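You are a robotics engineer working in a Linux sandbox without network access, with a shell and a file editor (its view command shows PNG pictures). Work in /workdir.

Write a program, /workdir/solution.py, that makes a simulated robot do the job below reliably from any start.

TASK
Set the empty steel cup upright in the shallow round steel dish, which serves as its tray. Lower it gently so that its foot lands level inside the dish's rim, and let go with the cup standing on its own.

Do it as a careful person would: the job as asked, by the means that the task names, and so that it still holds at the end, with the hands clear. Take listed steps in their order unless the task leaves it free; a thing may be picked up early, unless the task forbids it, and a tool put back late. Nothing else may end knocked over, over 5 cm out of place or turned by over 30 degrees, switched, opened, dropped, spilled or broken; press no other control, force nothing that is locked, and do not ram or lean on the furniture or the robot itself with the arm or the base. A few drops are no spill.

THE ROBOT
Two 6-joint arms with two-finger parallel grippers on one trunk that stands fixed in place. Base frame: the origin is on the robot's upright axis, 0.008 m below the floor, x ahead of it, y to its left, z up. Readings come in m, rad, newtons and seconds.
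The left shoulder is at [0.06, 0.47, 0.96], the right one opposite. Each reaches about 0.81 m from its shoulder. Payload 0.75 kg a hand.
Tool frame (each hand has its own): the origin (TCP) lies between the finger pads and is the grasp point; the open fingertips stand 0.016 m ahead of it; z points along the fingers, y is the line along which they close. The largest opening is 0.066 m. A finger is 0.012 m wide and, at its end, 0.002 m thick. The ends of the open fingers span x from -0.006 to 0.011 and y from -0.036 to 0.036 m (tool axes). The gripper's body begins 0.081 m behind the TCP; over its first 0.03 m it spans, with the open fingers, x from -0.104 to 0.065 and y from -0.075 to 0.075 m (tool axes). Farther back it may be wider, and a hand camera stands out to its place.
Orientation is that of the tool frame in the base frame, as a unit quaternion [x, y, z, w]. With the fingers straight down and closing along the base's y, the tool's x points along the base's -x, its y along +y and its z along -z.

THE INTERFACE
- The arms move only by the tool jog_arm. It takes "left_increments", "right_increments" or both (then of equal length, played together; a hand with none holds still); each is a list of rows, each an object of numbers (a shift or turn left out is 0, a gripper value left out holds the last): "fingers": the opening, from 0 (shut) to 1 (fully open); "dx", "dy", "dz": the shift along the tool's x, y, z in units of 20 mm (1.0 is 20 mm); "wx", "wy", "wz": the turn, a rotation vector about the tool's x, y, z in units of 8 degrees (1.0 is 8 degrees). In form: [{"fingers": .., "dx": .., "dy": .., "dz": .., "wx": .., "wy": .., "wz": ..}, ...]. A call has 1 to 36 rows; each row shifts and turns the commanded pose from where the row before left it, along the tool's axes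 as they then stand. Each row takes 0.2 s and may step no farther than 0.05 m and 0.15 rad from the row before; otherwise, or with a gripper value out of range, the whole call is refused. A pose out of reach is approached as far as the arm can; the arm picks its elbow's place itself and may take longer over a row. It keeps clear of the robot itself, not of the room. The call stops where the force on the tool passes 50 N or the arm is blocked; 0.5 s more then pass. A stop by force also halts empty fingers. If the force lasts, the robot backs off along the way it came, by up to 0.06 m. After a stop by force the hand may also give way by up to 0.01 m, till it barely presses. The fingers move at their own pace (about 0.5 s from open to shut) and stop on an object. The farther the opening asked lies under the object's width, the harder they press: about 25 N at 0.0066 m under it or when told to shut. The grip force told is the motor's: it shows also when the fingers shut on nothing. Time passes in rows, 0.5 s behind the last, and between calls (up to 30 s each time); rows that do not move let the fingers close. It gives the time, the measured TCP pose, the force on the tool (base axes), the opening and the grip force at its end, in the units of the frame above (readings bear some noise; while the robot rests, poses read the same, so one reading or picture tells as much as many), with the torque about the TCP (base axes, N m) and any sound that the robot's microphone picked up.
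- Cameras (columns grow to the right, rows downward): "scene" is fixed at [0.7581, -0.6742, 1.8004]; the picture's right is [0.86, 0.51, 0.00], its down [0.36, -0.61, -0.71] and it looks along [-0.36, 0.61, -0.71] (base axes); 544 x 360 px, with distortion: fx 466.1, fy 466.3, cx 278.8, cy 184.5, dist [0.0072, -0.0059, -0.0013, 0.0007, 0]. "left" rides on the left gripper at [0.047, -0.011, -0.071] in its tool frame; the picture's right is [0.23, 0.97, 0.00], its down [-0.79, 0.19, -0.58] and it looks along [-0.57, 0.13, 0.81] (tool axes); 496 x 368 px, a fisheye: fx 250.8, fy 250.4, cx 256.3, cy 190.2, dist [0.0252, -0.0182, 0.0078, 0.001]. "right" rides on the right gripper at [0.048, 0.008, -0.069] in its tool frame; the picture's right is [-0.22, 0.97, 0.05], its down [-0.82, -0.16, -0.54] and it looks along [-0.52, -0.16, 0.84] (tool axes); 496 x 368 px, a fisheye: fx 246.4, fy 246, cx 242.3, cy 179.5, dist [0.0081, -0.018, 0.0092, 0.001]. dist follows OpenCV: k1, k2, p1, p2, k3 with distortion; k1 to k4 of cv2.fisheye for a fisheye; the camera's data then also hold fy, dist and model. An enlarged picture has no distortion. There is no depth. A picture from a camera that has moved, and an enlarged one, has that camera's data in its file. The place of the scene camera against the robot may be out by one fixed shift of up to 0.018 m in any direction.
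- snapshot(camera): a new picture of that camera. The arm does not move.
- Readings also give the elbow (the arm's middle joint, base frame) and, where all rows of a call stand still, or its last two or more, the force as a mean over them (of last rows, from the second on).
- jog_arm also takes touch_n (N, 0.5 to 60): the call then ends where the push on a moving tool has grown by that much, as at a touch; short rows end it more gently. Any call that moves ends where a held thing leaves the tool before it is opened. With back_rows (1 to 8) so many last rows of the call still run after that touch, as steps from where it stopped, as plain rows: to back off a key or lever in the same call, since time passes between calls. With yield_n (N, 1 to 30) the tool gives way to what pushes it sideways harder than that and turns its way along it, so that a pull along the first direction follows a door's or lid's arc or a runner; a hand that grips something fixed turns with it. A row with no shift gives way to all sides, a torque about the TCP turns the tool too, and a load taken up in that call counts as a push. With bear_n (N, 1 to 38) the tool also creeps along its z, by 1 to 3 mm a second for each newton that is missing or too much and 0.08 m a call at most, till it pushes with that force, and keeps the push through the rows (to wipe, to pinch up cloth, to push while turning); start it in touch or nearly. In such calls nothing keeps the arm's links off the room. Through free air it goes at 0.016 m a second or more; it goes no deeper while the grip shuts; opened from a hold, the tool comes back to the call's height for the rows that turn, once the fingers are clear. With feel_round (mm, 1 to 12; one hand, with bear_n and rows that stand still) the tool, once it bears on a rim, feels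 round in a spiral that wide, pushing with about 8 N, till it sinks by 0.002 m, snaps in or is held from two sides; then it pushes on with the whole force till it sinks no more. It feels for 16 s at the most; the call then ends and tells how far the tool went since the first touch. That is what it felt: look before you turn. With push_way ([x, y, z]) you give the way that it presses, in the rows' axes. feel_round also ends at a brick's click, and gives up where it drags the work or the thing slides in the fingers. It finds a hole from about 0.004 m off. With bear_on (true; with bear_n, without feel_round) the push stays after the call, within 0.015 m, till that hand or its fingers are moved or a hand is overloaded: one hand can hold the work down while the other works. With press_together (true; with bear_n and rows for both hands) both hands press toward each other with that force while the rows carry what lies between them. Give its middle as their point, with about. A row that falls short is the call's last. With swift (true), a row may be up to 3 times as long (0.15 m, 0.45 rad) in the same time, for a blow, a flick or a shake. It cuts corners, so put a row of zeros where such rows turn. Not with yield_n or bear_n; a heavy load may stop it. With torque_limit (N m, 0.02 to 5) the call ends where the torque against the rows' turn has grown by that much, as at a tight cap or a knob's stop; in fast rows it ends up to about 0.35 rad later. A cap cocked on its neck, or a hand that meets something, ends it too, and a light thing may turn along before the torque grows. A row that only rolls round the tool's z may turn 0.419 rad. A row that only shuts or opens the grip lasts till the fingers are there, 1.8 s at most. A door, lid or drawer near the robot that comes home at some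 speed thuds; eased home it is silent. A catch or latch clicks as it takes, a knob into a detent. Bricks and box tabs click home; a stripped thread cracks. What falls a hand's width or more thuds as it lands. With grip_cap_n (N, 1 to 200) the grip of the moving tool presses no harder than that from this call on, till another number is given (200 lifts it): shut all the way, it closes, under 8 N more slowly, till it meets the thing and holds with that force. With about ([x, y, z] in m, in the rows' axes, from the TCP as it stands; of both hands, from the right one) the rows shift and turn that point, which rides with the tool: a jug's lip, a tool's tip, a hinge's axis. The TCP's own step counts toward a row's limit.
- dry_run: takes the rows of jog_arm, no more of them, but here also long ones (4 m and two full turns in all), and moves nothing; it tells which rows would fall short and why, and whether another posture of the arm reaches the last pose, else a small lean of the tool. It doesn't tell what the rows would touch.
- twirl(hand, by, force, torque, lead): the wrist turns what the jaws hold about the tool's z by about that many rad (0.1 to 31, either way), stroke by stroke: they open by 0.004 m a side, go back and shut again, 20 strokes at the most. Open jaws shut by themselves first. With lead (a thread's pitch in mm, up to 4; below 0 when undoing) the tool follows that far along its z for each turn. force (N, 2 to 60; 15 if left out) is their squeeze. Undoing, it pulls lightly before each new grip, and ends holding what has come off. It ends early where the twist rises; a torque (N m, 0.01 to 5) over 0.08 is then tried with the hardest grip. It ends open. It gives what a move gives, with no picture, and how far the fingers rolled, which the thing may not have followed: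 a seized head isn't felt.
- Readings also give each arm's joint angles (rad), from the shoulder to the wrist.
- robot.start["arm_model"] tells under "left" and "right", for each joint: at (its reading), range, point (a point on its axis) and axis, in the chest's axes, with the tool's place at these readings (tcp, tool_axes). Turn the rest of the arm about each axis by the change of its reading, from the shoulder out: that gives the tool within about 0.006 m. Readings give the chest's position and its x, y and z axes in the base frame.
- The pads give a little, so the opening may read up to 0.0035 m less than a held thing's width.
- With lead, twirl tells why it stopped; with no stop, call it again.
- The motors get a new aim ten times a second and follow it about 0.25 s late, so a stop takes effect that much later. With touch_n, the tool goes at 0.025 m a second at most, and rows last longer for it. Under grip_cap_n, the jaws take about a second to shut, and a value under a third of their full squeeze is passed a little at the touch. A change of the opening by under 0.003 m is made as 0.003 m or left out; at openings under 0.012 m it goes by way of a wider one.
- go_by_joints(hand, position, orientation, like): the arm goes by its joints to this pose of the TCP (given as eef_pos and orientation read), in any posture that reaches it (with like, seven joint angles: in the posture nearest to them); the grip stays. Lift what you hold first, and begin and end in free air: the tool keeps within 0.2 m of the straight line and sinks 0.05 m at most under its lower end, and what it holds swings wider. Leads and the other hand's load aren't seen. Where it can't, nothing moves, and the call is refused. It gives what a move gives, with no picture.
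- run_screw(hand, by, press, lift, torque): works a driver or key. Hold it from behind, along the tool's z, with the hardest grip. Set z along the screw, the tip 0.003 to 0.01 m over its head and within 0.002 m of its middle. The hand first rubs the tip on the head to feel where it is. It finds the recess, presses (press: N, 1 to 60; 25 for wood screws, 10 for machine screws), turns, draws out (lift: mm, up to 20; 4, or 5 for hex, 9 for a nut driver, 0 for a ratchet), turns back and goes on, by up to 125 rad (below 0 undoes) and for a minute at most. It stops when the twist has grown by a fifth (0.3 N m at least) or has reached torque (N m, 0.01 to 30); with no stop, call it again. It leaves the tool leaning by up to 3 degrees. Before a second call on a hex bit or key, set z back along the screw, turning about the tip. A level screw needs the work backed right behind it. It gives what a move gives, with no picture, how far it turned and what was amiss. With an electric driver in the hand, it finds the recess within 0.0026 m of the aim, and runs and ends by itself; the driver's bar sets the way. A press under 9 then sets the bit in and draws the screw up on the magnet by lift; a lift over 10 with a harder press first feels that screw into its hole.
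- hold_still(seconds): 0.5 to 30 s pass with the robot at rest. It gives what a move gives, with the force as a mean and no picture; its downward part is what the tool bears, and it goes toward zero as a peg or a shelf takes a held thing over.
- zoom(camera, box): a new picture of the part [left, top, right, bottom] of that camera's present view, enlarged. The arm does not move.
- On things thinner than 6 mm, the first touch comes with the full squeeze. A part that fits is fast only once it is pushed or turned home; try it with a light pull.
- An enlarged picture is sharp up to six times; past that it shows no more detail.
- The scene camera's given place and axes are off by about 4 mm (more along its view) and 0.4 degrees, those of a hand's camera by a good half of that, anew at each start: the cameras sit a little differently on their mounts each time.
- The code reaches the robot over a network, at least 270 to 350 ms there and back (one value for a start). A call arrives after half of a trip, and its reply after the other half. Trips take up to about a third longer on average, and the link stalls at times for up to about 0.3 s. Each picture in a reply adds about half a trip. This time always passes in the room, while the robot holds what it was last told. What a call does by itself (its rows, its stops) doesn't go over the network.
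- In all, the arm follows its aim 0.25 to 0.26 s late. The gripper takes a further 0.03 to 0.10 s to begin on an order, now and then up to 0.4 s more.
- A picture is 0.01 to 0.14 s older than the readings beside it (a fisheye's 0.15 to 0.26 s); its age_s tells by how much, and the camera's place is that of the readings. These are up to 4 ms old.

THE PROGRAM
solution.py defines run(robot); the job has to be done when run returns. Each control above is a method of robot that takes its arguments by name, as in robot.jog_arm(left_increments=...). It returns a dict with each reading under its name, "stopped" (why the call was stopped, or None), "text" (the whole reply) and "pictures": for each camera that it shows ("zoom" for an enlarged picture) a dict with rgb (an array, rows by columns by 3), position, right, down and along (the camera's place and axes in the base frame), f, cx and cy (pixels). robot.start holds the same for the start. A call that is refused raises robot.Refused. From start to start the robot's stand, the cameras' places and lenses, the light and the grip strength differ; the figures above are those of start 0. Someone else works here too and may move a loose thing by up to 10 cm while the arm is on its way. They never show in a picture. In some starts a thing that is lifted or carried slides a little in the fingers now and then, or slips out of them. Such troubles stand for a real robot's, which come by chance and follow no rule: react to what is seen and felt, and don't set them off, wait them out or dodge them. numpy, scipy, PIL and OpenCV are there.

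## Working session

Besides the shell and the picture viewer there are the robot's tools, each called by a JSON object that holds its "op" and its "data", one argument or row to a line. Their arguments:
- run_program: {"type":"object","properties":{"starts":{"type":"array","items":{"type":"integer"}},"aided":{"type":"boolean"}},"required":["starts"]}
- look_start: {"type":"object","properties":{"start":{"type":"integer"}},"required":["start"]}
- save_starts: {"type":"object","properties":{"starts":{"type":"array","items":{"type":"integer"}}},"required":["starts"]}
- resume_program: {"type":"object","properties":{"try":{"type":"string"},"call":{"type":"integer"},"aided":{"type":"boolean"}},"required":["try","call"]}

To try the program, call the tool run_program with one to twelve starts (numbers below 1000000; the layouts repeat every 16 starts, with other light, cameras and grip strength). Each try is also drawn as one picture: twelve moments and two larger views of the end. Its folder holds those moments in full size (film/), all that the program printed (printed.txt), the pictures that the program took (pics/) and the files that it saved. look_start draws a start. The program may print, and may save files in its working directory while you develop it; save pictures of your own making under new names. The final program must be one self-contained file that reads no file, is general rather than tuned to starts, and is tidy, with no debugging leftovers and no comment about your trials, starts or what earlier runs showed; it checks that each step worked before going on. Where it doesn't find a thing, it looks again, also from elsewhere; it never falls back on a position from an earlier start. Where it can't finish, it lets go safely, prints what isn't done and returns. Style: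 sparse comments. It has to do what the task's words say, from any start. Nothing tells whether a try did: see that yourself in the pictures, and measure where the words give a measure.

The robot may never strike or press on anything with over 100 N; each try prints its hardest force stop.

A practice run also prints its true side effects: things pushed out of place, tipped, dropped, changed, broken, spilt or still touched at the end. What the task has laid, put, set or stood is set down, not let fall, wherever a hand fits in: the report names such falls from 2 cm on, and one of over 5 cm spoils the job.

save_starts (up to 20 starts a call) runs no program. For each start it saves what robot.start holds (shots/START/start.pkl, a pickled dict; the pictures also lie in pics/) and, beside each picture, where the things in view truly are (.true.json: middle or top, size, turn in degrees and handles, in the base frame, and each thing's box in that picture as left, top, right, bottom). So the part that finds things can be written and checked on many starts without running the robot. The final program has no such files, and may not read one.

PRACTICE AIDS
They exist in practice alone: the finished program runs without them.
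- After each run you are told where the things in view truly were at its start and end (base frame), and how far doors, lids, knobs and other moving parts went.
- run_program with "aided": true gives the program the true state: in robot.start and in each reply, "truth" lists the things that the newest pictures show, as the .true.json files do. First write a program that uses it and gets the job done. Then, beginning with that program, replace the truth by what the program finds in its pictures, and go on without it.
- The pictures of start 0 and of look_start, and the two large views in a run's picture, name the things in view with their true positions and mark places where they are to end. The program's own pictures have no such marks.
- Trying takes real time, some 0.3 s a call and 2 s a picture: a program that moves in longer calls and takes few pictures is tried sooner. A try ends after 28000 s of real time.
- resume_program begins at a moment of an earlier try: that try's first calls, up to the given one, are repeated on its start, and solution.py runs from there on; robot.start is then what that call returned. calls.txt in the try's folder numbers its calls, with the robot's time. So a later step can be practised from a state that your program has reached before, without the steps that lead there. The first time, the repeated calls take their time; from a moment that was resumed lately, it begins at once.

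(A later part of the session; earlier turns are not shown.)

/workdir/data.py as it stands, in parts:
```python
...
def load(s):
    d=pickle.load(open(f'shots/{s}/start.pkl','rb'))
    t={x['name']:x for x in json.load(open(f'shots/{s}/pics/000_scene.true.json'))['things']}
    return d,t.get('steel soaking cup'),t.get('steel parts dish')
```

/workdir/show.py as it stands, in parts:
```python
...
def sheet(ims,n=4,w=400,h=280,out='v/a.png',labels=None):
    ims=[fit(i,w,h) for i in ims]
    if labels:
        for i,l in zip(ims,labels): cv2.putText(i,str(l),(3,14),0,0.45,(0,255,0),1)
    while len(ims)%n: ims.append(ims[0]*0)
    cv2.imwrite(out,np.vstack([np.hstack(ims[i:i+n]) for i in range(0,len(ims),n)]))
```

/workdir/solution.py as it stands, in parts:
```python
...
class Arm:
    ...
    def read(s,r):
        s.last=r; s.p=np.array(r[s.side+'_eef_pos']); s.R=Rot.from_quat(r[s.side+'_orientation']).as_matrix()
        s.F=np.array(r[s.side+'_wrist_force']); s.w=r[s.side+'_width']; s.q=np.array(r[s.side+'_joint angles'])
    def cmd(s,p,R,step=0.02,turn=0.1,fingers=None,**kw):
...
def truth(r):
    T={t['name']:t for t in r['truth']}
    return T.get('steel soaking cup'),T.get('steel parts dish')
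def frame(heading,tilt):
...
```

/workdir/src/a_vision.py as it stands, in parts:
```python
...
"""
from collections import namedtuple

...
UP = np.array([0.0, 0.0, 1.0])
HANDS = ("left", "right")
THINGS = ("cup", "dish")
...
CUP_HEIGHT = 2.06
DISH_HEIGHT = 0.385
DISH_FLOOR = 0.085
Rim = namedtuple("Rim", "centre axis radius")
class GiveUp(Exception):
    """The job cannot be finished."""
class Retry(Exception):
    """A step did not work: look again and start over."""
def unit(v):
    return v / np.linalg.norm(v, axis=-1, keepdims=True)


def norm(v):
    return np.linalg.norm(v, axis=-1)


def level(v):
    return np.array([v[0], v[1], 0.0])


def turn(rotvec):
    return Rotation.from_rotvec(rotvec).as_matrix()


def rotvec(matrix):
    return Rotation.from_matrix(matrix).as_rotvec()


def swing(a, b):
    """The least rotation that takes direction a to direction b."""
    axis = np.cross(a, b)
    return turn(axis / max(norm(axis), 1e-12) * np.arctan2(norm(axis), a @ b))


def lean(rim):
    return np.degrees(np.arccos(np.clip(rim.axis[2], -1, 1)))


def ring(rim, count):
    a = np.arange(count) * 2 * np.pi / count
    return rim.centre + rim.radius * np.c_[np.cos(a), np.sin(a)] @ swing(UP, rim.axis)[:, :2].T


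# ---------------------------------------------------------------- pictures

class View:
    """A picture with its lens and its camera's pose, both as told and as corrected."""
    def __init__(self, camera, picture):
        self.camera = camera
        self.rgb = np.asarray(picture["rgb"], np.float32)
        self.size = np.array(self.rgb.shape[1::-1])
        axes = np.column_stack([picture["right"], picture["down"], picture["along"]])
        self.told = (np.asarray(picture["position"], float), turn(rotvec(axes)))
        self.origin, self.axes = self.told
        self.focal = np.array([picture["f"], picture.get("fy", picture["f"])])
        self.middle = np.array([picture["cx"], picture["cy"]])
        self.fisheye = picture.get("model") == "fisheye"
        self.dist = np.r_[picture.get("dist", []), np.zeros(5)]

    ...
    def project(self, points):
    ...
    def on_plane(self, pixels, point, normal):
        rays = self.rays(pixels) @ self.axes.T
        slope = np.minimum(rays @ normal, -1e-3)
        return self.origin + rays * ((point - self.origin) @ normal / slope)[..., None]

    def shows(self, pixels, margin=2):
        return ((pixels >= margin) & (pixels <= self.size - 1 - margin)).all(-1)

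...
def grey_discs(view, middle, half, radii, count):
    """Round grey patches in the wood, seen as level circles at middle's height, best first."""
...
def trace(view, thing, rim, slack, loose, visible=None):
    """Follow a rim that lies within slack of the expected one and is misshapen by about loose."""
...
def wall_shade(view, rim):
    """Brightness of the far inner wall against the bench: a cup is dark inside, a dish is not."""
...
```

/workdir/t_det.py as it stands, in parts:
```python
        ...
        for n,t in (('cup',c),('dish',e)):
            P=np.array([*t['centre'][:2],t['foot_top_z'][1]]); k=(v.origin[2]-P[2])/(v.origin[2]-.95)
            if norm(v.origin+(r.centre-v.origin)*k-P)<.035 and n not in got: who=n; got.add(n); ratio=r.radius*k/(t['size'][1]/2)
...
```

View /workdir/v/a.png

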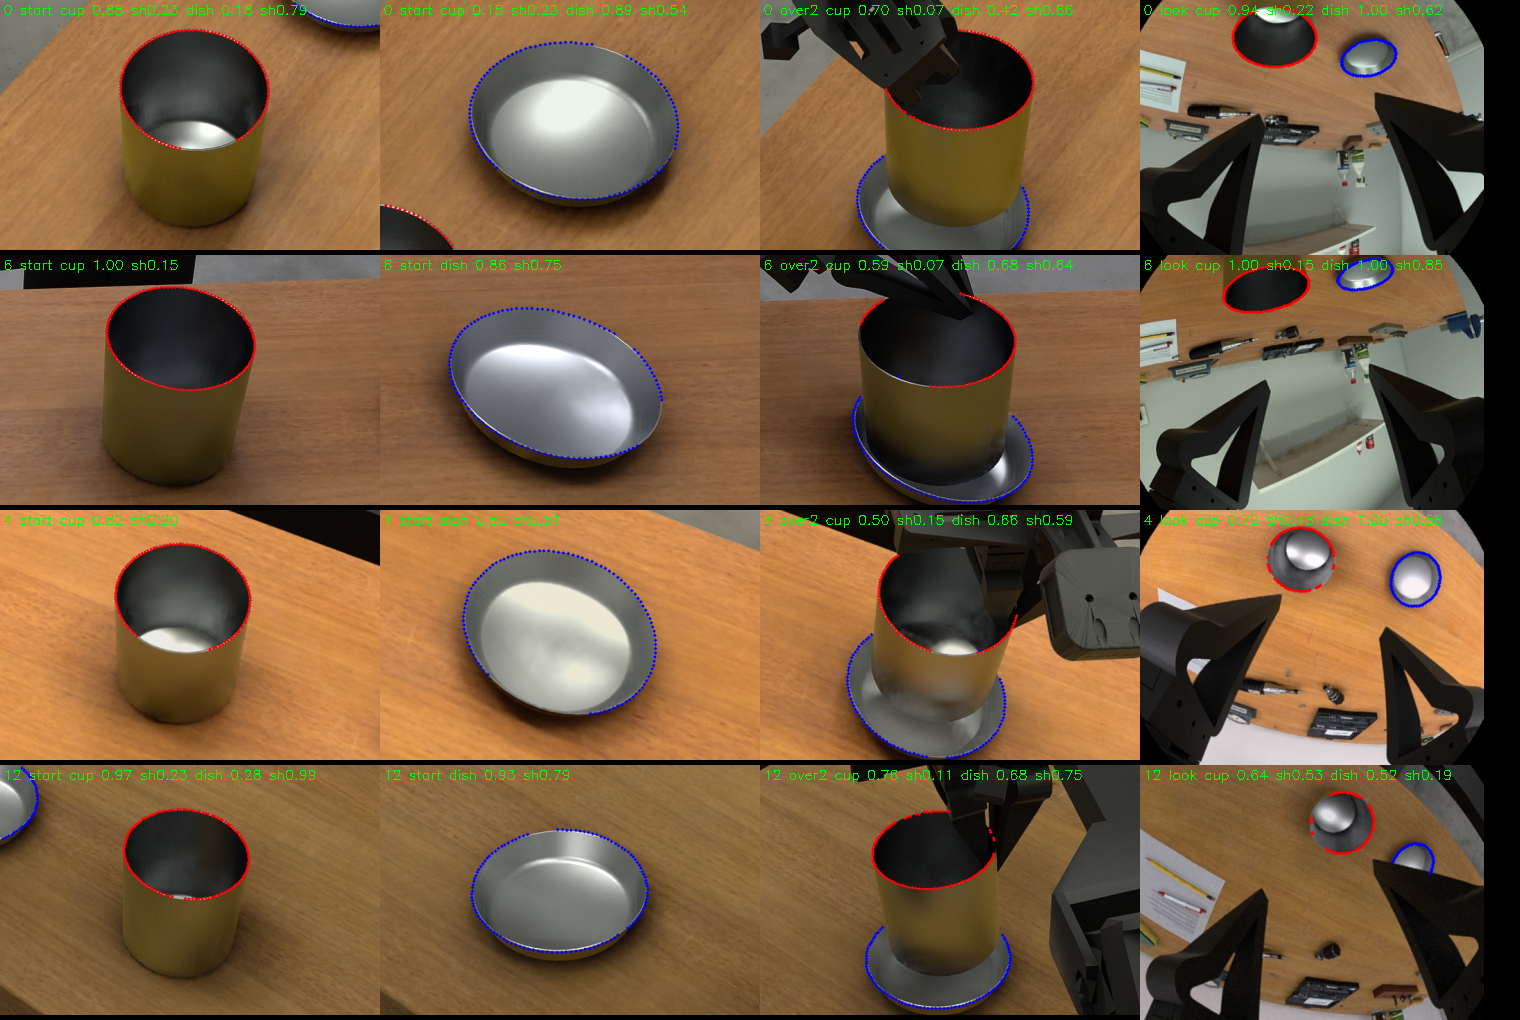

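```bash
cd /workdir; cat > src/b_belief.py <<'EOF'


# ---------------------------------------------------------------- estimation

class Belief:
    """Both rims (centre, lean, radius) and each camera's error (shift, turn), with covariance."""

    SLOT = {name: slice(6 * i, 6 * i + 6) for i, name in enumerate(THINGS + ("scene",) + HANDS)}

    def __init__(self, rims):
        self.x = np.zeros(30)
        self.cov = np.zeros((30, 30))
        self.blur("scene", [0.011] * 3 + [0.007] * 3)
        for hand in HANDS:
            self.blur(hand, [0.006] * 3 + [0.06] * 3)
        bench, size = np.zeros(30), np.zeros(30)
        for thing, height in zip(THINGS, (CUP_HEIGHT, DISH_HEIGHT)):
            self.put(thing, rims[thing])
            self.blur(thing, [0.2, 0.2, 0.006, 0.001, 0.001, 0.001])
            bench[self.SLOT[thing]][2] = 0.06
            size[self.SLOT[thing]][[2, 5]] = 0.1 * rims[thing].radius * np.array([height, 1])
        self.cov += np.outer(bench, bench) + np.outer(size, size)

    def rim(self, thing, x=None):
        s = (self.x if x is None else x)[self.SLOT[thing]]
        return Rim(s[:3].copy(), unit(np.r_[s[3:5], 1]), s[5])

    def put(self, thing, rim):
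        self.x[self.SLOT[thing]] = np.r_[rim.centre, rim.axis[:2] / rim.axis[2], rim.radius]

    def blur(self, name, sigmas):
        self.cov[self.SLOT[name], self.SLOT[name]] += np.diag(np.square(sigmas))

    def doubt(self, thing):
        return np.sqrt(self.cov.diagonal()[self.SLOT[thing]][:3].sum())

    def error(self, camera, x=None):
        s = (self.x if x is None else x)[self.SLOT[camera]]
        return s[:3].copy(), turn(s[3:])

    def camera_pose(self, view, x=None):
        shift, twist = self.error(view.camera, x)
        return view.pivot + shift + twist @ (view.told[0] - view.pivot), twist @ view.told[1]

    def misses(self, traced, x=None):
        """How far each traced ray passes from the believed rim, in units of its noise."""
        rim = self.rim(traced.thing, x)
        origin, axes = self.camera_pose(traced.view, x)
        rays, centre = traced.rays @ axes.T, rim.centre - origin
        reach = centre @ rim.axis / np.minimum(rays @ rim.axis, -1e-3)
        spoke = unit(rays * reach[:, None] - centre)
        across = unit(np.cross(centre + rim.radius * spoke, np.cross(rim.axis, spoke)))
        noise = np.hypot(0.4 / traced.view.focal[0], 0.0002 / norm(centre))
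        return (across * rays).sum(1) / noise

    def misfit(self, traced, x=None):
        return np.sqrt(np.mean(self.misses(traced, x) ** 2))

    def solve(self, traces):
        weight = 1 / 15  # neighbouring rim points share their errors
        known = np.linalg.inv(self.cov)
        x = self.x.copy()
        for _ in range(15):
            info, pull = known.copy(), known @ (self.x - x)
            for traced in traces:
                used = np.r_[self.SLOT[traced.thing], self.SLOT[traced.view.camera]]
                miss = self.misses(traced, x)
                slope = np.array([self.misses(traced, x + 1e-6 * d) - miss
                                  for d in np.eye(30)[used]]) / 1e-6
                info[np.ix_(used, used)] += weight * slope @ slope.T
                pull[used] -= weight * slope @ miss
            step = np.linalg.solve(info, pull)
            x += step / max(1, np.abs(step).max() / 0.05)
            if np.abs(step).max() < 2e-5:
                break
        return x, np.linalg.inv(info), (x - self.x) @ known @ (x - self.x)

    def fuse(self, traces):
        """Take in those traces that agree with each other and with what is known; return them."""
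        traces = sorted(traces, key=lambda t: -t.share)
        for size in range(len(traces), 0, -1):
            for subset in combinations(traces, size):
                x, cov, surprise = self.solve(subset)
                if surprise < 80 and all(self.misfit(t, x) < 2 for t in subset):
                    self.x, self.cov = x, cov
                    return subset
        return ()
EOF
cat > src/c_arm.py <<'EOF'


# ---------------------------------------------------------------- arms

FULL_OPENING = 0.066
FINGER_TIP = np.array([0.004, 0.0, 0.016])
TIP_HALF_WIDTH = 0.005
FINGER_TAPER = np.radians(12)


def tool_frame(heading, tilt):
    """Fingers pointing down but tilted toward the heading, closing along a level line."""
    ahead = np.array([np.cos(heading), np.sin(heading), 0.0])
    y, z = np.cross(UP, ahead), np.sin(tilt) * ahead - np.cos(tilt) * UP
    return np.column_stack([np.cross(y, z), y, z])


def bearing(v):
    return np.arctan2(v[1], v[0])


def pinch(cup, frame, side):
    """The TCP and the shut width for pinching the wall, the cup lying on that side of tool y."""
    ahead = unit(np.cross(frame[:, 1], cup.axis))
    tilt = np.arctan2(frame[:, 2] @ ahead, -frame[:, 2] @ cup.axis)
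    run, drop = TIP_HALF_WIDTH * np.cos(tilt), TIP_HALF_WIDTH * np.sin(tilt)
    slope = np.tan(np.clip(tilt + FINGER_TAPER, 0.01, 1.35))
    # The inner finger spans a chord of the cup, which grows with tilt and depth.
    chord = cup.radius * np.interp(tilt, np.radians([35, 58]), [1.05, 1.35])
    depth = min(0.026, (chord - 2 * run) / slope - drop)
    front = run + max(0.0, (depth - drop) * np.tan(FINGER_TAPER - tilt))
    back = run + (depth + drop) * slope
    inner = np.sqrt((cup.radius - 0.002) ** 2 - ((front + back) / 2) ** 2)
    tip = (cup.centre - side * np.cross(cup.axis, ahead) * (inner + cup.radius) / 2
           + ahead * (back - front) / 2 - depth * cup.axis)
    return tip - frame @ FINGER_TIP, cup.radius - inner, depth + abs(drop)


def hidden_by_boxes(eye, points, boxes):
    origins, frames, lows, highs = (np.array(part) for part in zip(*boxes))
    start = np.einsum("bi,bij->bj", eye - origins, frames)[:, None]
    way = (points - eye) @ frames + 1e-12
    a, b = (lows[:, None] - start) / way, (highs[:, None] - start) / way
    enter, leave = np.minimum(a, b).max(2), np.maximum(a, b).min(2)
    return ((enter < leave) & (enter > 0) & (enter < 1)).any(0)


def hidden_by_cup(eye, points, cup):
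    path = points[:, None] + unit(eye - points)[:, None] * np.linspace(0.002, 0.3, 75)[:, None]
    up = (path - cup.centre) @ cup.axis
    off = norm(path - cup.centre - up[..., None] * cup.axis)
    return ((off < cup.radius + 0.002) & (up < 0.002) & (up > -CUP_HEIGHT * cup.radius)).any(1)


class Arm:
    """One arm. Poses are those of its own readings."""

    PLAY = np.array([0.002, 0.017, 0.007, 0.003, 0.004, 0.002])  # half the joints' friction play

    def __init__(self, robot, hand):
        self.robot, self.hand = robot, hand
        model = robot.start["arm_model"][hand]
        chest, tilt = np.array(robot.start["chest position"]), np.array(robot.start["chest axes"])
        self.real = norm(np.array(model["axis"])) > 0.5
        self.home = np.array(model["at"])[self.real]
        self.points = np.array(model["point"])[self.real] @ tilt + chest
        self.axes = unit(np.array(model["axis"])[self.real] @ tilt)
        self.home_tcp = np.array(model["tcp"]) @ tilt + chest
        self.home_frame = turn(rotvec((np.array(model["tool_axes"]) @ tilt).T))
        self.shoulder = self.points[1]
        self.links = norm(np.diff([*self.points[[1, 2, 4]], self.home_tcp], axis=0))
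        self.lead = np.zeros(6)  # commanded minus measured joint angles
        self.flank = np.zeros(6)  # on which side of its play each joint is driven
        self.read(robot.start)
        self.command = (self.tcp, self.frame)

    def read(self, reply):
        self.tcp = np.array(reply[self.hand + "_eef_pos"])
        self.frame = Rotation.from_quat(reply[self.hand + "_orientation"]).as_matrix()
        self.width = reply[self.hand + "_width"]
        angles = np.array(reply[self.hand + "_joint angles"])[self.real]
        self.joints = self.inverse(self.tcp, self.frame, angles)

    def forward(self, joints):
        frame, shift, axes, points = np.eye(3), np.zeros(3), [], []
        turns = turn(self.axes * (joints - self.home)[:, None])
        for axis, point, step in zip(self.axes, self.points, turns):
            axes.append(frame @ axis)
            points.append(frame @ point + shift)
            shift = shift + frame @ (point - step @ point)
            frame = frame @ step
        tcp = frame @ self.home_tcp + shift
        jacobian = np.c_[np.cross(axes, tcp - np.array(points)), axes].T
        return tcp, frame @ self.home_frame, jacobian

    def inverse(self, tcp, frame, joints):
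        for _ in range(40):
            at, turned, jacobian = self.forward(joints)
            miss = np.r_[tcp - at, rotvec(frame @ turned.T)]
            if np.abs(miss).max() < 1e-6:
                break
            step = np.linalg.solve(jacobian.T @ jacobian + 1e-5 * np.eye(6), jacobian.T @ miss)
            joints = joints + step / max(1, np.abs(step).max() / 0.25)
        return joints

    def posture(self, tcp, frame):
        """Elbow, wrist and the reach that is left, with the elbow up."""
        upper, fore, hand = self.links
        wrist = tcp - hand * frame[:, 2]
        span, out = norm(wrist - self.shoulder), unit(wrist - self.shoulder)
        cos = np.clip((upper ** 2 + span ** 2 - fore ** 2) / (2 * upper * span), -1, 1)
        elbow = self.shoulder + upper * (cos * out + np.sqrt(1 - cos ** 2) * unit(UP - out[2] * out))
        return elbow, wrist, upper + fore - span

    def strain(self, tcp, frame, margin=0.008):
        """How awkward a pose is: near 0 when it is easy, infinite when it is out of reach."""
        elbow, wrist, spare = self.posture(tcp, frame)
        out, forearm = level(wrist - self.shoulder), unit(wrist - elbow)
        sideways = unit(np.cross(UP, out))
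        bend = np.arctan2(np.cross(forearm, frame[:, 2]) @ sideways, forearm @ frame[:, 2])
        if not (margin < spare < 0.38 and norm(out) > 0.1 and 0.15 < bend < 2.05):
            return np.inf
        return (max(0, 1 - spare / 0.035) ** 2 + max(0, 1 - bend / 0.6) ** 2
                + (frame[:, 2] @ sideways) ** 2)

    def boxes(self, tcp, frame, width):
        """The arm's rough bulk at a pose, as boxes (origin, axes, low corner, high corner)."""
        parts = [([-0.04, -0.075, -0.105], [0.025, 0.075, -0.078]),
                 ([-0.104, -0.025, -0.13], [-0.04, 0.025, -0.075]),
                 ([-0.03, -0.032, -0.22], [0.03, 0.032, -0.105])]
        for x0, x1, thick, z0, z1 in ((-0.004, 0.012, 0.007, -0.005, 0.016),
                                      (-0.011, 0.019, 0.015, -0.035, -0.005),
                                      (-0.018, 0.028, 0.022, -0.078, -0.035)):
            for y in (width / 2, -width / 2 - thick):
                parts.append(([x0, y, z0], [x1, y + thick, z1]))
        boxes = [(tcp, frame, low, high) for low, high in parts]
        elbow, wrist, _ = self.posture(tcp, frame)
        for a, b in ((self.shoulder, elbow), (elbow, wrist)):
            boxes.append((a, swing(UP, unit(b - a)), [-0.03, -0.03, -0.03], [0.03, 0.03, norm(b - a)]))
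        return boxes

    def jog(self, rows):
        """Run rows; return why they were stopped, or None."""
        for first in range(0, len(rows), 36):
            reply = self.robot.jog_arm(**{self.hand + "_increments": rows[first:first + 36]})
            self.read(reply)
            if reply["stopped"]:
                self.command = self.forward(self.joints + self.lead)[:2]
                return reply["stopped"]
        self.lead = self.inverse(*self.command, self.joints + self.lead) - self.joints
        return None

    def glide(self, tcp, frame, speed=0.04):
        """Go straight to a pose, leading each joint by its sag and by its friction play."""
        shift, twist = tcp - self.tcp, rotvec(frame @ self.frame.T)
        count = int(max(norm(shift) / (0.2 * speed), norm(twist) / speed)) + 1
        sag = self.lead - self.PLAY * self.flank
        joints, aims = self.joints, []
        for part in np.arange(1, count + 1) / count:
            after = self.inverse(self.tcp + part * shift, turn(part * twist) @ self.frame, joints)
            self.flank = np.clip(self.flank + (after - joints) / 0.0008, -1, 1)
            self.lead = sag + self.PLAY * self.flank
            if not aims:
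                aims.append(joints + self.lead)
            aims.append(after + self.lead)
            joints = after
        rows = []
        for aim in aims:
            at, turned = self.command
            self.command = self.forward(aim)[:2]
            step, spin = self.command[0] - at, rotvec(turned.T @ self.command[1])
            pieces = int(max(norm(step) / 0.045, norm(spin) / 0.14)) + 1
            for _ in range(pieces):
                row = np.r_[step @ turned / 0.02, spin / np.radians(8)] / pieces
                rows.append(dict(zip(("dx", "dy", "dz", "wx", "wy", "wz"), row.tolist())))
                turned = turned @ turn(spin / pieces)
        return self.jog(rows + [{"dx": 0.0}])

    def travel(self, tcp, frame):
        """Go to a distant pose through free air."""
        seed = np.r_[self.joints[:3], 0.0, np.clip(self.joints[4], 0.6, 1.8), 0.0]
        wrist = self.points[4] - self.shoulder
        seed[0] = self.home[0] + self.axes[0, 2] * (bearing(tcp - self.shoulder) - bearing(wrist))
        aim, before = self.inverse(tcp, frame, seed), self.joints
        like = np.zeros(len(self.real))
        like[self.real] = aim
        try:
            reply = self.robot.go_by_joints(
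                hand=self.hand, position=tcp.tolist(), like=like.tolist(),
                orientation=Rotation.from_matrix(frame).as_quat().tolist())
        except self.robot.Refused:
            return self.glide(tcp, frame, 0.1)
        self.read(reply)
        self.command = (self.tcp, self.frame) if reply["stopped"] else (tcp, frame)
        self.flank = np.clip((aim - before) / 0.03, -1, 1)
        return self.jog([{"dx": 0.0}]) or reply["stopped"]

    def fingers(self, width, steps=1):
        widths = np.linspace(self.width, width, steps + 1)[1:]
        return self.jog([{"fingers": float(np.clip(w / FULL_OPENING, 0, 1))} for w in widths])
EOF
cat > src/d_job.py <<'EOF'


# ---------------------------------------------------------------- the job

Grip = namedtuple("Grip", "hand side tilt skew")


class Job:
    def __init__(self, robot):
        self.robot = robot
        self.arms = {hand: Arm(robot, hand) for hand in HANDS}
        self.lenses = {c: View(c, p) for c, p in robot.start["pictures"].items()}
        self.mounts = {hand: ((self.lenses[hand].origin - arm.tcp) @ arm.frame,
                              arm.frame.T @ self.lenses[hand].axes)
                       for hand, arm in self.arms.items()}
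        self.belief = None
        self.cup_height = None
        self.watchers = ["scene"]  # cameras at rest, with their errors worked out
        self.grip = None
        self.holding = False

    @property
    def cup(self):
        return self.belief.rim("cup")

    @property
    def dish(self):
        return self.belief.rim("dish")

    @property
    def arm(self):
        return self.arms[self.grip.hand]

    @property
    def bench(self):
        return self.dish.centre[2] - DISH_HEIGHT * self.dish.radius

    @property
    def foot(self):
        return self.cup.centre - self.cup_height * self.cup.axis

    @property
    def seat(self):
        """The middle of the dish's floor."""
        return self.dish.centre - (DISH_HEIGHT - DISH_FLOOR) * self.dish.radius * UP

    # ---- looking

    def corrected(self, view):
        view.pivot = self.arms[view.camera].tcp if view.camera in HANDS else view.told[0]
        if self.belief:
            view.origin, view.axes = self.belief.camera_pose(view)
        return view

    def lens(self, camera):
        """The camera's geometry as it stands now."""
        if camera in HANDS:
            arm, (offset, axes) = self.arms[camera], self.mounts[camera]
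            self.lenses[camera].told = (arm.tcp + arm.frame @ offset, arm.frame @ axes)
        return self.corrected(self.lenses[camera])

    def snapshot(self, camera):
        return self.corrected(View(camera, self.robot.snapshot(camera=camera)["pictures"][camera]))

    def close_up(self, camera, things, slack):
        lens = self.lens(camera)
        points = np.vstack([ring(self.belief.rim(thing), 24) for thing in things])
        pixels = lens.project(points)
        border = (slack + 0.004) * lens.focal[0] / norm(points - lens.origin).min()
        low = np.maximum(pixels.min(0) - border, 0).astype(int)
        high = np.minimum(pixels.max(0) + border + 1, lens.size).astype(int)
        if (high - low).min() < 12 or (high - low).max() > 250:
            return self.snapshot(camera)
        reply = self.robot.zoom(camera=camera, box=np.r_[low, high].tolist())
        return self.corrected(View(camera, reply["pictures"]["zoom"]))

    def true_pose(self, hand):
        shift, twist = self.belief.error(hand)
        return self.arms[hand].tcp + shift, twist @ self.arms[hand].frame

    def follow(self, view, thing, slack, loose, rim=None):
        """Trace a rim near its believed place, if enough of what should show of it is there."""
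        boxes = [box for hand, arm in self.arms.items()
                 for box in arm.boxes(*self.true_pose(hand), arm.width)]

        def visible(points):
            hidden = hidden_by_boxes(view.origin, points, boxes) | ~view.shows(view.project(points))
            if thing == "dish":
                hidden |= hidden_by_cup(view.origin, points, self.cup)
            return ~hidden

        rim = rim or self.belief.rim(thing)
        if unit(view.origin - rim.centre) @ rim.axis < 0.2:
            return None
        traced = trace(view, thing, rim, slack, loose, visible)
        if traced:
            traced = trace(view, thing, traced.rim, 0.002 + loose * rim.radius, loose, visible)
        if traced and traced.share > max(0.22, 0.5 * visible(ring(traced.rim, 120)).mean()):
            return traced
        return None

    def traces(self, cameras, things, slack, loose):
        together = norm(level(self.cup.centre - self.dish.centre)) < 0.06
        found = []
        for camera in cameras:
            for group in [things] if together else [[thing] for thing in things]:
                view = self.close_up(camera, group, slack)
                found += [self.follow(view, thing, slack, loose[thing]) for thing in group]
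        return [traced for traced in found if traced]

    def spot_both(self, view, middle, half, loose):
        """Tell the cup and the dish in a whole picture; their rims come back at middle's height."""
        discs = []
        for disc in grey_discs(view, middle, half, (0.02, 0.075), 8):
            traced = trace(view, "dish", disc, 0.25 * disc.radius, loose)
            if traced and traced.share > 0.45:
                discs.append((traced, wall_shade(view, traced.rim)))
        usual = 1.22 * (1 - 0.06 / max(view.origin[2] - middle[2], 0.15))
        best, least = None, 1.0
        for (cup, dark), (dish, light) in permutations(discs, 2):
            odd = (2 - cup.share - dish.share + 3 * max(0, dark - 0.5) + 3 * max(0, 0.45 - light)
                   + 3 * max(0, dark - light)
                   + (np.log(dish.rim.radius / cup.rim.radius / usual) / 0.25) ** 2)
            if odd < least and norm(cup.rim.centre - dish.rim.centre) > 0.5 * cup.rim.radius:
                best, least = {"cup": cup._replace(thing="cup"), "dish": dish}, odd
        return best

    def discover(self):
        """Find both things from scratch; their distance is a guess until a second camera looks."""
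        middle = np.array([0.5, 0.0, 0.93])
        for outward in (None, 0.0, -0.7, 0.7):
            if outward is not None:
                for arm in self.arms.values():
                    heading = outward * np.sign(arm.shoulder[1])
                    arm.glide(arm.tcp + np.clip(1.2 - arm.tcp[2], 0, 0.05) * UP, arm.frame, 0.08)
                    arm.travel(arm.shoulder + 0.33 * np.array([np.cos(heading), np.sin(heading), 1]),
                               tool_frame(heading, 0.6))
            for camera in ("scene",) if outward is None else ("scene",) + HANDS:
                view = self.snapshot(camera)
                pair = self.spot_both(view, middle, (0.4, 0.95), 0.03 if camera == "scene" else 0.08)
                if pair:
                    rims = {}
                    for thing, rise in (("cup", 0.045), ("dish", -0.013)):
                        rim = pair[thing].rim
                        scale = 1 - rise / (view.origin[2] - middle[2])
                        rims[thing] = Rim(view.origin + scale * (rim.centre - view.origin), UP,
                                          scale * rim.radius)
                    self.belief = Belief(rims)
                    seen = self.traces([camera], THINGS, 0.012, {"cup": 0.05, "dish": 0.05})
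                    if len(self.belief.fuse(seen)) == 2:
                        return
                    self.belief = None
        raise GiveUp("the cup and the dish were not found")

    def search(self, thing):
        """Look for a thing that has left its place, anywhere around."""
        known = self.belief.rim(thing)
        other = self.belief.rim(THINGS[thing == "cup"])
        for camera in self.watchers:
            view = self.snapshot(camera)
            taken = view.on_plane(view.project(other.centre), known.centre, UP)
            sizes = (0.88 * known.radius, 1.15 * known.radius)
            for disc in grey_discs(view, known.centre, (0.25, 0.25), sizes, 4):
                shade = wall_shade(view, disc)
                if norm(disc.centre - taken) < 0.015 or (shade > 0.65 if thing == "cup" else shade < 0.3):
                    continue
                traced = self.follow(view, thing, 0.008, 0.06, disc)
                traced = traced or trace(view, "dish", disc, 0.008, 0.06)
                if traced and traced.share > 0.4 and abs(traced.rim.radius / known.radius - 1) < 0.12:
                    yield known._replace(centre=traced.rim.centre)

    def watch(self, things=THINGS):
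        """Update the rims from the cameras at rest; return how far each thing had strayed."""
        before = {thing: self.belief.rim(thing).centre for thing in things}
        for camera in self.watchers:
            self.belief.blur(camera, [5e-5] * 6)
        loose = {"cup": 0.07 if self.holding else 0.03, "dish": 0.02}
        seen = self.traces(self.watchers, things, 0.012, loose)
        for thing in things:
            misfits = [self.belief.misfit(t) for t in seen if t.thing == thing]
            if misfits and max(misfits) > 2:
                self.belief.blur(thing, [0.01, 0.01, 0, 0, 0, 0])
        seen = self.belief.fuse(seen)
        for thing in things:
            if sum(t.share for t in seen if t.thing == thing) < 0.3:
                self.regain(thing)
        return {thing: norm(self.belief.rim(thing).centre - before[thing]) for thing in things}

    def regain(self, thing):
        known = self.belief.rim(thing)
        upset = 0.0 if thing == "dish" else 1.0
        self.belief.blur(thing, [0.05, 0.05, 0.01 * upset, 0.15 * upset, 0.15 * upset, 0])
        for guess in chain([known], self.search(thing)):
            self.belief.put(thing, guess)
            seen = self.traces(self.watchers, [thing], 0.025, {"cup": 0.15, "dish": 0.03})
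            if sum(t.share for t in seen) > 0.45 and self.belief.fuse(seen):
                return
            self.belief.put(thing, known)
        raise Retry(f"the {thing} is lost from sight")

    def viewpoint(self, hand):
        """A pose on the hand's own side that shows it both things and blocks nothing."""
        arm, (offset, axes) = self.arms[hand], self.mounts[hand]
        middle = (self.cup.centre + self.dish.centre) / 2
        placed = self.cup._replace(centre=level(self.dish.centre) + self.cup.centre[2] * UP)
        rims = np.vstack([ring(rim._replace(radius=1.3 * rim.radius), 16)
                          for rim in (self.cup, self.dish, placed)])
        aim = np.arctan2(-axes[0, 2], axes[2, 2]) - np.radians(21)  # in the clear past the fingertips
        best, least = None, np.inf
        for skew, away, height in product(np.radians([0, -15, 15, -30, 30]),
                                          np.arange(0.1, 0.75, 0.04), np.arange(0.2, 0.37, 0.04)):
            heading = bearing(middle - arm.shoulder) + skew
            frame = tool_frame(heading, np.arctan2(away, height) - aim)
            eye = middle + height * UP - away * np.cross(frame[:, 1], UP)
            tcp = eye - frame @ offset
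            room = min(norm(level(tcp - rim.centre)) for rim in (self.cup, self.dish))
            cost = (arm.strain(tcp, frame, 0.02) + 20 * max(0, 0.21 - room) + 2 * norm(eye - middle)
                    + 2 * max(0, 0.7 - np.arctan2(height, away)) + skew ** 2)
            if cost < least:
                boxes = arm.boxes(tcp, frame, FULL_OPENING)
                cost += 8 * hidden_by_boxes(self.lens("scene").origin, rims, boxes).mean()
            if cost < least:
                best, least = (tcp, frame), cost
        return best

    def stand_back(self, hand):
        arm = self.arms[hand]
        pose = self.viewpoint(hand)
        rise = np.clip(self.cup.centre[2] + 0.13 + self.belief.doubt("cup") - arm.tcp[2], 0, 0.07)
        if rise > 0.02:
            back = unit(level(arm.shoulder - arm.tcp))
            ways = [arm.tcp + rise * (UP + k * back) for k in (0, 0.5, 1, 1.5)]
            self.move(hand, min(ways, key=lambda tcp: arm.strain(tcp, arm.frame)), arm.frame, 0.1)
        if pose:
            self.move(hand, *pose)
        if arm.width < 0.9 * FULL_OPENING:
            arm.fingers(FULL_OPENING)

    def take_watch(self, hand):
        """Work out the error of a hand's camera from the two rims and make it a watcher."""
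        if self.belief.doubt("cup") > 0.02:
            middle = (self.cup.centre + self.dish.centre) / 2
            pair = self.spot_both(self.snapshot(hand), middle, (0.3, 0.35), 0.08)
            if not pair:
                return
            self.belief.x = self.belief.solve(pair.values())[0]
        seen = self.traces([hand], THINGS, 0.03, {"cup": 0.07, "dish": 0.07})
        if len(seen) == 2 and len(self.belief.fuse(seen)) == 2:
            self.watchers.append(hand)

    def survey(self):
        """With both hands standing back, measure both things with all three cameras."""
        self.belief, self.watchers = None, ["scene"]
        self.discover()
        order = sorted(HANDS, key=lambda hand: norm(self.cup.centre - self.arms[hand].shoulder))
        for hand in order:
            self.stand_back(hand)
        self.watch()
        for hand in order:
            self.take_watch(hand)
        if len(self.watchers) < 2:
            raise Retry("no hand camera shows both things")
        if max(self.watch().values()) > 0.004:
            raise Retry("something moved while it was being measured")
        if self.cup_height is None:
            self.cup_height = self.cup.centre[2] - self.bench

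    # ---- moving

    def move(self, hand, tcp, frame, speed=None):
        """Move a hand (by its joints, if no speed is given) and carry the belief along."""
        arm = self.arms[hand]
        if not np.isfinite(arm.strain(tcp, frame, 0.002)):
            raise Retry("a pose is out of reach")
        if hand in self.watchers:
            self.watchers.remove(hand)
        was_at, was_turned = self.true_pose(hand)
        stopped = arm.glide(tcp, frame, speed) if speed else arm.travel(tcp, frame)
        at, turned = self.true_pose(hand)
        twist = turned @ was_turned.T
        way = min(norm(at - was_at) + 0.3 * norm(rotvec(twist)), 0.2)
        self.belief.blur(hand, [0.0005 + 0.025 * way] * 3 + [0.004 + 0.15 * way] * 3)
        if self.holding and arm is self.arm:
            cup = self.cup
            self.belief.put("cup", Rim(at + twist @ (cup.centre - was_at), twist @ cup.axis, cup.radius))
            self.belief.blur("cup", [0.002 + 0.03 * way] * 3 + [0.04, 0.04, 0])
        if stopped:
            raise Retry(f"the {hand} arm was stopped: {stopped}")

    def grip_frame(self, grip, centre):
        out = level(centre - self.arms[grip.hand].shoulder)
        return tool_frame(bearing(out) - grip.side * self.cup.radius / norm(out) + grip.skew, grip.tilt)

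    def plan(self, start, goal):
        """The best grip for taking the cup from one rim centre to another, and its cost."""
        best, least = None, np.inf
        eyes = {camera: self.lens(camera).origin for camera in self.watchers}
        for grip in starmap(Grip, product(HANDS, (1, -1), np.radians(np.arange(10, 61, 2.5)),
                                          np.radians([0, -15, 15, -35, 35]))):
            arm, shift = self.arms[grip.hand], self.belief.error(grip.hand)[0]
            cost = 0.3 * grip.tilt + 8 * max(0, grip.tilt - 0.6) ** 2 + 0.2 * grip.skew ** 2
            for centre, weight in ((goal, 1.0), (start, 0.4)):
                cup, frame = Rim(centre, UP, self.cup.radius), self.grip_frame(grip, centre)
                tcp = pinch(cup, frame, grip.side)[0]
                cost += max(arm.strain(tcp - shift + rise * UP, frame) for rise in (0, 0.035))
                if cost >= least:
                    break
                boxes = arm.boxes(tcp, frame, 0.005)
                for camera in eyes.keys() - {grip.hand}:
                    cost += 2 * weight * hidden_by_boxes(eyes[camera], ring(cup, 36), boxes).mean() ** 2
            if cost < least:
                best, least = grip, cost
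        return best, least

    def pinch_pose(self):
        """The pinch in the arm's readings, its closing line truly square to the cup's axis."""
        shift, twist = self.belief.error(self.grip.hand)
        cup = self.cup
        frame = twist @ swing(UP, cup.axis) @ self.grip_frame(self.grip, cup.centre)
        closing = frame[:, 1]
        frame = swing(closing, unit(closing - (closing @ cup.axis) * cup.axis)) @ frame
        tcp, width, depth = pinch(cup, frame, self.grip.side)
        return tcp - shift, twist.T @ frame, width, depth

    def sight_from_hand(self, slack):
        view = self.snapshot(self.grip.hand)
        seen = [self.follow(view, thing, slack, 0.06) for thing in THINGS]
        return any(t.thing == "cup" for t in self.belief.fuse([t for t in seen if t]))

    def pick_up(self):
        hand, arm = self.grip.hand, self.arm
        planned = self.cup.centre, self.dish.centre
        tcp, frame, _, _ = self.pinch_pose()
        self.move(hand, tcp + 0.05 * UP - 0.05 * frame[:, 2], frame, 0.12)
        self.watch()
        if norm(np.subtract(planned, [self.cup.centre, self.dish.centre])).max() > 0.015:
            raise Retry("something was moved")
        if not self.sight_from_hand(0.02):
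            raise Retry("the hand's camera does not show the cup")
        for _ in range(5):
            tcp, frame, width, depth = self.pinch_pose()
            self.move(hand, tcp + (depth + 0.014) * self.cup.axis, frame)
            if self.watch(["cup"])["cup"] > 0.015:
                raise Retry("the cup was moved")
            self.sight_from_hand(0.008)
            if norm(np.cross(self.pinch_pose()[0] - arm.tcp, self.cup.axis)) < 0.004:
                break
        else:
            raise Retry("the fingers do not come to rest over the wall")

        tcp, frame, width, depth = self.pinch_pose()
        arm.fingers(width + 0.026)
        self.move(hand, tcp + 0.008 * self.cup.axis, frame, 0.03)
        self.move(hand, tcp, frame, 0.02)
        if norm(arm.tcp - tcp) > 0.008 or self.watch(["cup"])["cup"] > 0.006:
            raise Retry("the fingers did not get astride the wall")
        if norm(arm.tcp - tcp) > 0.002:
            self.move(hand, tcp, frame, 0.02)
        arm.fingers(0, 5)
        self.holding = True
        self.check_hold()

    def check_hold(self):
        if self.arm.width < 0.0007:
            self.holding = False
            raise Retry("the cup is not in the fingers")

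    def carry_pose(self, foot):
        """The arm's pose that holds the cup upright with its foot at that place."""
        cup, arm = self.cup, self.arm
        shift = self.belief.error(arm.hand)[0]
        twist = turn((bearing(foot - arm.shoulder) - bearing(self.foot - arm.shoulder)) * UP)
        twist = twist @ swing(cup.axis, UP)
        tcp = foot + self.cup_height * UP + twist @ (arm.tcp + shift - cup.centre)
        return tcp - shift, twist @ arm.frame

    def steer(self, foot, speed, things=THINGS):
        self.move(self.grip.hand, *self.carry_pose(foot), speed)
        self.check_hold()
        return self.watch(things)

    def carry(self):
        """Lift the cup just clear of the dish's rim and bring it over the dish."""
        start = self.foot
        self.steer(level(start) + (self.dish.centre[2] + 0.012) * UP, 0.03)
        if self.foot[2] < start[2] + 0.003:
            raise Retry("the cup did not come up with the fingers")
        for _ in range(14):
            height = self.dish.centre[2] + 0.012
            way = level(self.seat - self.foot)
            if norm(way) < 0.004:
                return
            if self.foot[2] < height - 0.005 or lean(self.cup) > 6:
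                way = np.zeros(3)
            self.steer(level(self.foot) + way / np.ceil(norm(way) / 0.07 + 1e-9) + height * UP, 0.05)
        raise Retry("the cup could not be brought over the dish")

    def lower(self):
        """Let the cup down by stages, centred and level, until the dish bears it."""
        stalls = 0
        for _ in range(25):
            gap, off = self.foot[2] - self.seat[2], norm(level(self.foot - self.seat))
            if gap < 0.0035 and off < 0.0025 and lean(self.cup) < 1.5:
                aim = gap - max(0.002, gap + 0.0005)
            elif off < 0.0015 + 0.15 * gap and lean(self.cup) < 1 + 60 * gap:
                aim = max(0.4 * gap - 0.001, 0.002)
            else:
                aim = max(gap - 0.001, 0.004)
            self.steer(self.seat + aim * UP, 0.02 if aim > 0.005 else 0.008)
            now = self.foot[2] - self.seat[2]
            stalls = stalls + 1 if aim < 0 and gap - now < 0.35 * (gap - aim) else 0
            if stalls >= (1 if now < 0.001 else 2):
                return
        raise Retry("the cup did not come to rest in the dish")

    def let_go(self):
        hand, arm = self.grip.hand, self.arm
        arm.fingers(min(arm.width, 0.014) + 0.024, 4)
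        self.holding = False
        self.belief.blur("cup", [0.003] * 3 + [0.04, 0.04, 0])
        self.move(hand, arm.tcp + 0.04 * UP - 0.008 * arm.frame[:, 2], arm.frame, 0.03)

    def seated(self):
        miss = self.foot - self.seat
        return (norm(level(miss)) < 0.6 * (self.dish.radius - self.cup.radius)
                and abs(miss[2]) < 0.003 and lean(self.cup) < 1.5)

    def attempt(self):
        self.survey()
        self.grip, _ = self.plan(self.cup.centre, self.seat + self.cup_height * UP)
        self.pick_up()
        self.carry()
        self.lower()
        self.let_go()
        self.stand_back(self.grip.hand)
        self.watch()
        print("seated", self.seated())


def run(robot):
    Job(robot).attempt()
EOF
cat > src/z_dev.py <<'EOF'


# ---- dev
import pickle, traceback
np.set_printoptions(precision=1, suppress=True, linewidth=200)
_LOG=[]; _PICS=[]; _S={'t':0,'truth':{},'job':None,'n':0}
def _log(*a): _LOG.append('%3d %5.1f '%(_S['n'],_S['t'])+' '.join(str(x) for x in a))
class _R:
    def __init__(s,r): s._r=r; s.start=r.start; s.Refused=r.Refused
    def __getattr__(s,n):
        def f(**k):
            r=getattr(s._r,n)(**k); _S['t']=r.get('time_s',_S['t']); _S['n']+=1
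            for t in r.get('truth') or []:
                if n in('zoom','snapshot') and t['name'] in('steel soaking cup','steel parts dish'): _S['truth'][t['name'].split()[-1]]=t
            if 'time_s' in r: _S['last']=r
            if r.get('stopped'): _log('STOPPED',r['stopped'])
            for l in r['text'].split('\n'):
                if 'sound' in l or 'heard' in l: _log('SOUND',l)
            return r
        return f
def _wrap(cls,name,after=None,before=True):
    o=getattr(cls,name)
    def f(s,*a,**k):
        if cls is Job: _S['job']=s
        if before: _log('>',name,*[x for x in a if isinstance(x,str)])
        try: r=o(s,*a,**k)
        except (Retry,GiveUp) as e:
            if not getattr(e,'told',0): e.told=1; _log('!!',name,type(e).__name__,e)
            raise
        if after: after(s,r,*a,**k)
        return r
    setattr(cls,name,f)
def _state(j):
    c,d=j.cup,j.dish; H=j.cup_height or CUP_HEIGHT*c.radius
    s='foot-seat %s lean %s'%((c.centre-H*c.axis-j.seat)*1e3,np.degrees(c.axis[:2]))
    T=_S['truth']
    if len(T)==2:
        rel=np.subtract(T['cup']['centre'],T['dish']['centre']); est=c.centre-H/2*c.axis-d.centre+DISH_HEIGHT/2*d.radius*UP
        s+=' | true %s tilt %s/%s err %s'%((rel*1e3).round().astype(int),T['cup']['tilt'],T['dish']['tilt'],(est-rel)*1e3)
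        if _S.get('dish')!=T['dish']['centre']: _S['dish']=T['dish']['centre']; s+=' DISH %s'%_S['dish']
    return s
def _fuse(b,r,tr):
    _S['fz']=' '.join('%s%s:%.2f/%.1f%s'%(t.view.camera[0],t.thing[0],t.share,b.misfit(t),'' if any(t is u for u in r) else 'X') for t in tr)
def _follow(j,r,view,thing,slack,loose,rim=None):
    if not _PICS or _PICS[-1][0] is not view: _PICS.append([view,view.rgb[...,::-1].astype('u1').copy(),'%d %s'%(_S['n'],view.camera)])
    im=_PICS[-1][1]
    for u in view.project(ring(rim or j.belief.rim(thing),40)): cv2.circle(im,tuple(np.int32(np.clip(u+.5,-9,9999))),1,(0,255,0),-1)
    if r:
        for u in view.project(view.origin+r.rays@view.axes.T): cv2.circle(im,tuple(np.int32(u+.5)),2,(0,0,255) if thing=='cup' else (255,0,0),-1)
def _err(j,h):
    s,t=j.belief.error(h); return 'shift %s turn %s'%(s*1e3,np.degrees(rotvec(t)))
def _mv(a,r,tcp,frame,*k):
    _log('  move',a.hand[0],(a.tcp*1e3).round(),'miss',(a.tcp-tcp)*1e3,np.degrees(rotvec(a.frame@frame.T)),'w %.1f'%(a.width*1e3),'F',np.round(_S['last'][a.hand+'_wrist_force']),'spare %.0f'%(a.posture(a.tcp,a.frame)[2]*1e3))
_wrap(Belief,'fuse',_fuse,False); _wrap(Job,'follow',_follow,False)
_wrap(Arm,'glide',_mv,False); _wrap(Arm,'travel',_mv,False); _wrap(Arm,'fingers',lambda a,r,*k:_log('  fingers %.1f'%(a.width*1e3)),False)
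_wrap(Job,'watch',lambda j,r,*a,**k:_log('  watch',_S['fz'],_state(j)),False)
_wrap(Job,'regain',lambda j,r,*a,**k:_log('  regained',_S['fz'],_state(j)))
_wrap(Job,'take_watch',lambda j,r,h:_log('  take',h,_S['fz'],_err(j,h)),False)
_wrap(Job,'sight_from_hand',lambda j,r,*a:_log('  sight',_S['fz'],_err(j,j.grip.hand)),False)
_wrap(Job,'pick_up',lambda j,r,*a:_log('  grip',j.grip.hand,j.grip.side,np.degrees(j.grip[2:]),'w,depth',np.array(j.pinch_pose()[2:])*1e3))
_wrap(Job,'survey',lambda j,r,*a:_log('  surveyed',j.watchers,'cup',j.cup.centre*1e3,'R,Rd,H',np.array([j.cup.radius,j.dish.radius,j.cup_height or 0])*1e3,[(t['centre'][:2],t['foot_top_z'],t['size']) for k,t in _S['truth'].items() if k=='cup']))
for _n in ('carry','lower','let_go','set_down','recover'):
    if hasattr(Job,_n): _wrap(Job,_n)
_run=run
def run(robot):
    try: _run(_R(robot))
    except Exception: _log(traceback.format_exc()); print(traceback.format_exc()[-300:])
    finally:
        open('log.txt','w').write('\n'.join(_LOG)+'\n')
        pickle.dump([(cv2.imencode('.jpg',p[1])[1],p[2]) for p in _PICS],open('marks.pkl','wb'))
EOF
sed -i 's/^from collections import namedtuple/from collections import namedtuple\nfrom itertools import chain, combinations, permutations, product, starmap/' src/a_vision.py
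sed -i 's/        self.origin, self.axes = self.told$/        self.origin, self.axes = self.told\n        self.pivot = self.origin/' src/a_vision.py
cat > mk.sh <<'EOF'
cat src/a_vision.py src/b_belief.py src/c_arm.py src/d_job.py > clean.py
if [ "$1" = final ]; then cp clean.py solution.py; else cat clean.py $1 src/z_dev.py > solution.py; fi
python3 -c "import solution"
EOF
cat > marks.py <<'EOF'
import sys,glob; from show import *
d=sorted(glob.glob(f'runs/*_start{sys.argv[1]}'))[-1]
M=pickle.load(open(d+'/marks.pkl','rb'))
lo,hi=int(sys.argv[2]),int(sys.argv[3])
M=[m for m in M if lo<=int(m[1].split()[0])<=hi][:15]
sheet([cv2.imdecode(m[0],1) for m in M],5,280,220,labels=[m[1] for m in M])
EOF
sh mk.sh
```

```text
(no output)
```

{"op": "run_program", "data": {
  "starts": [0],
  "aided": true
}}

```text
start 0: the program ran to its end; ended at 79 s after 75 calls; force stops 0; side effects: none; picture: runs/010_start0/film.png
truly, at the start (base frame, m): steel soaking cup middle [0.494, -0.147, 0.98], turned -108.0 degrees; steel parts dish middle [0.511, 0.028, 0.949], turned -83.0 degrees
truly, at the end (base frame, m): steel soaking cup middle [0.511, 0.026, 0.984], turned -89.0 degrees; steel parts dish middle [0.511, 0.028, 0.949], turned -83.0 degrees
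truly, parts that move: screwdriver chuck turns from 0 (shut) to 360 (open) degrees: 0 at the start, 0 to 0 on the way, 0 at the end; torque setting sleeve turns from 0 (shut) to 1800 (open) degrees: 0 at the start, 0 to 0 on the way, 0 at the end; small bearing ring turns from 0 (shut) to 360 (open) degrees: 0 at the start, 0 to 0 on the way, 0 at the end; knurled collet nut turns from 0 (shut) to 180 (open) degrees: 0 at the start, 0 to 0 on the way, 0 at the end; pen button slides from 0 (shut) to 5 (open) mm: -0 at the start, -0 to -0 on the way, -0 at the end; right bench drawer slides from 0 (shut) to 393 (open) mm: 0 at the start, 0 to 0 on the way, 0 at the end; left bench drawer slides from 0 (shut) to 393 (open) mm: 52.1 at the start, 52.1 to 52.1 on the way, 52.1 at the end
seated True
```

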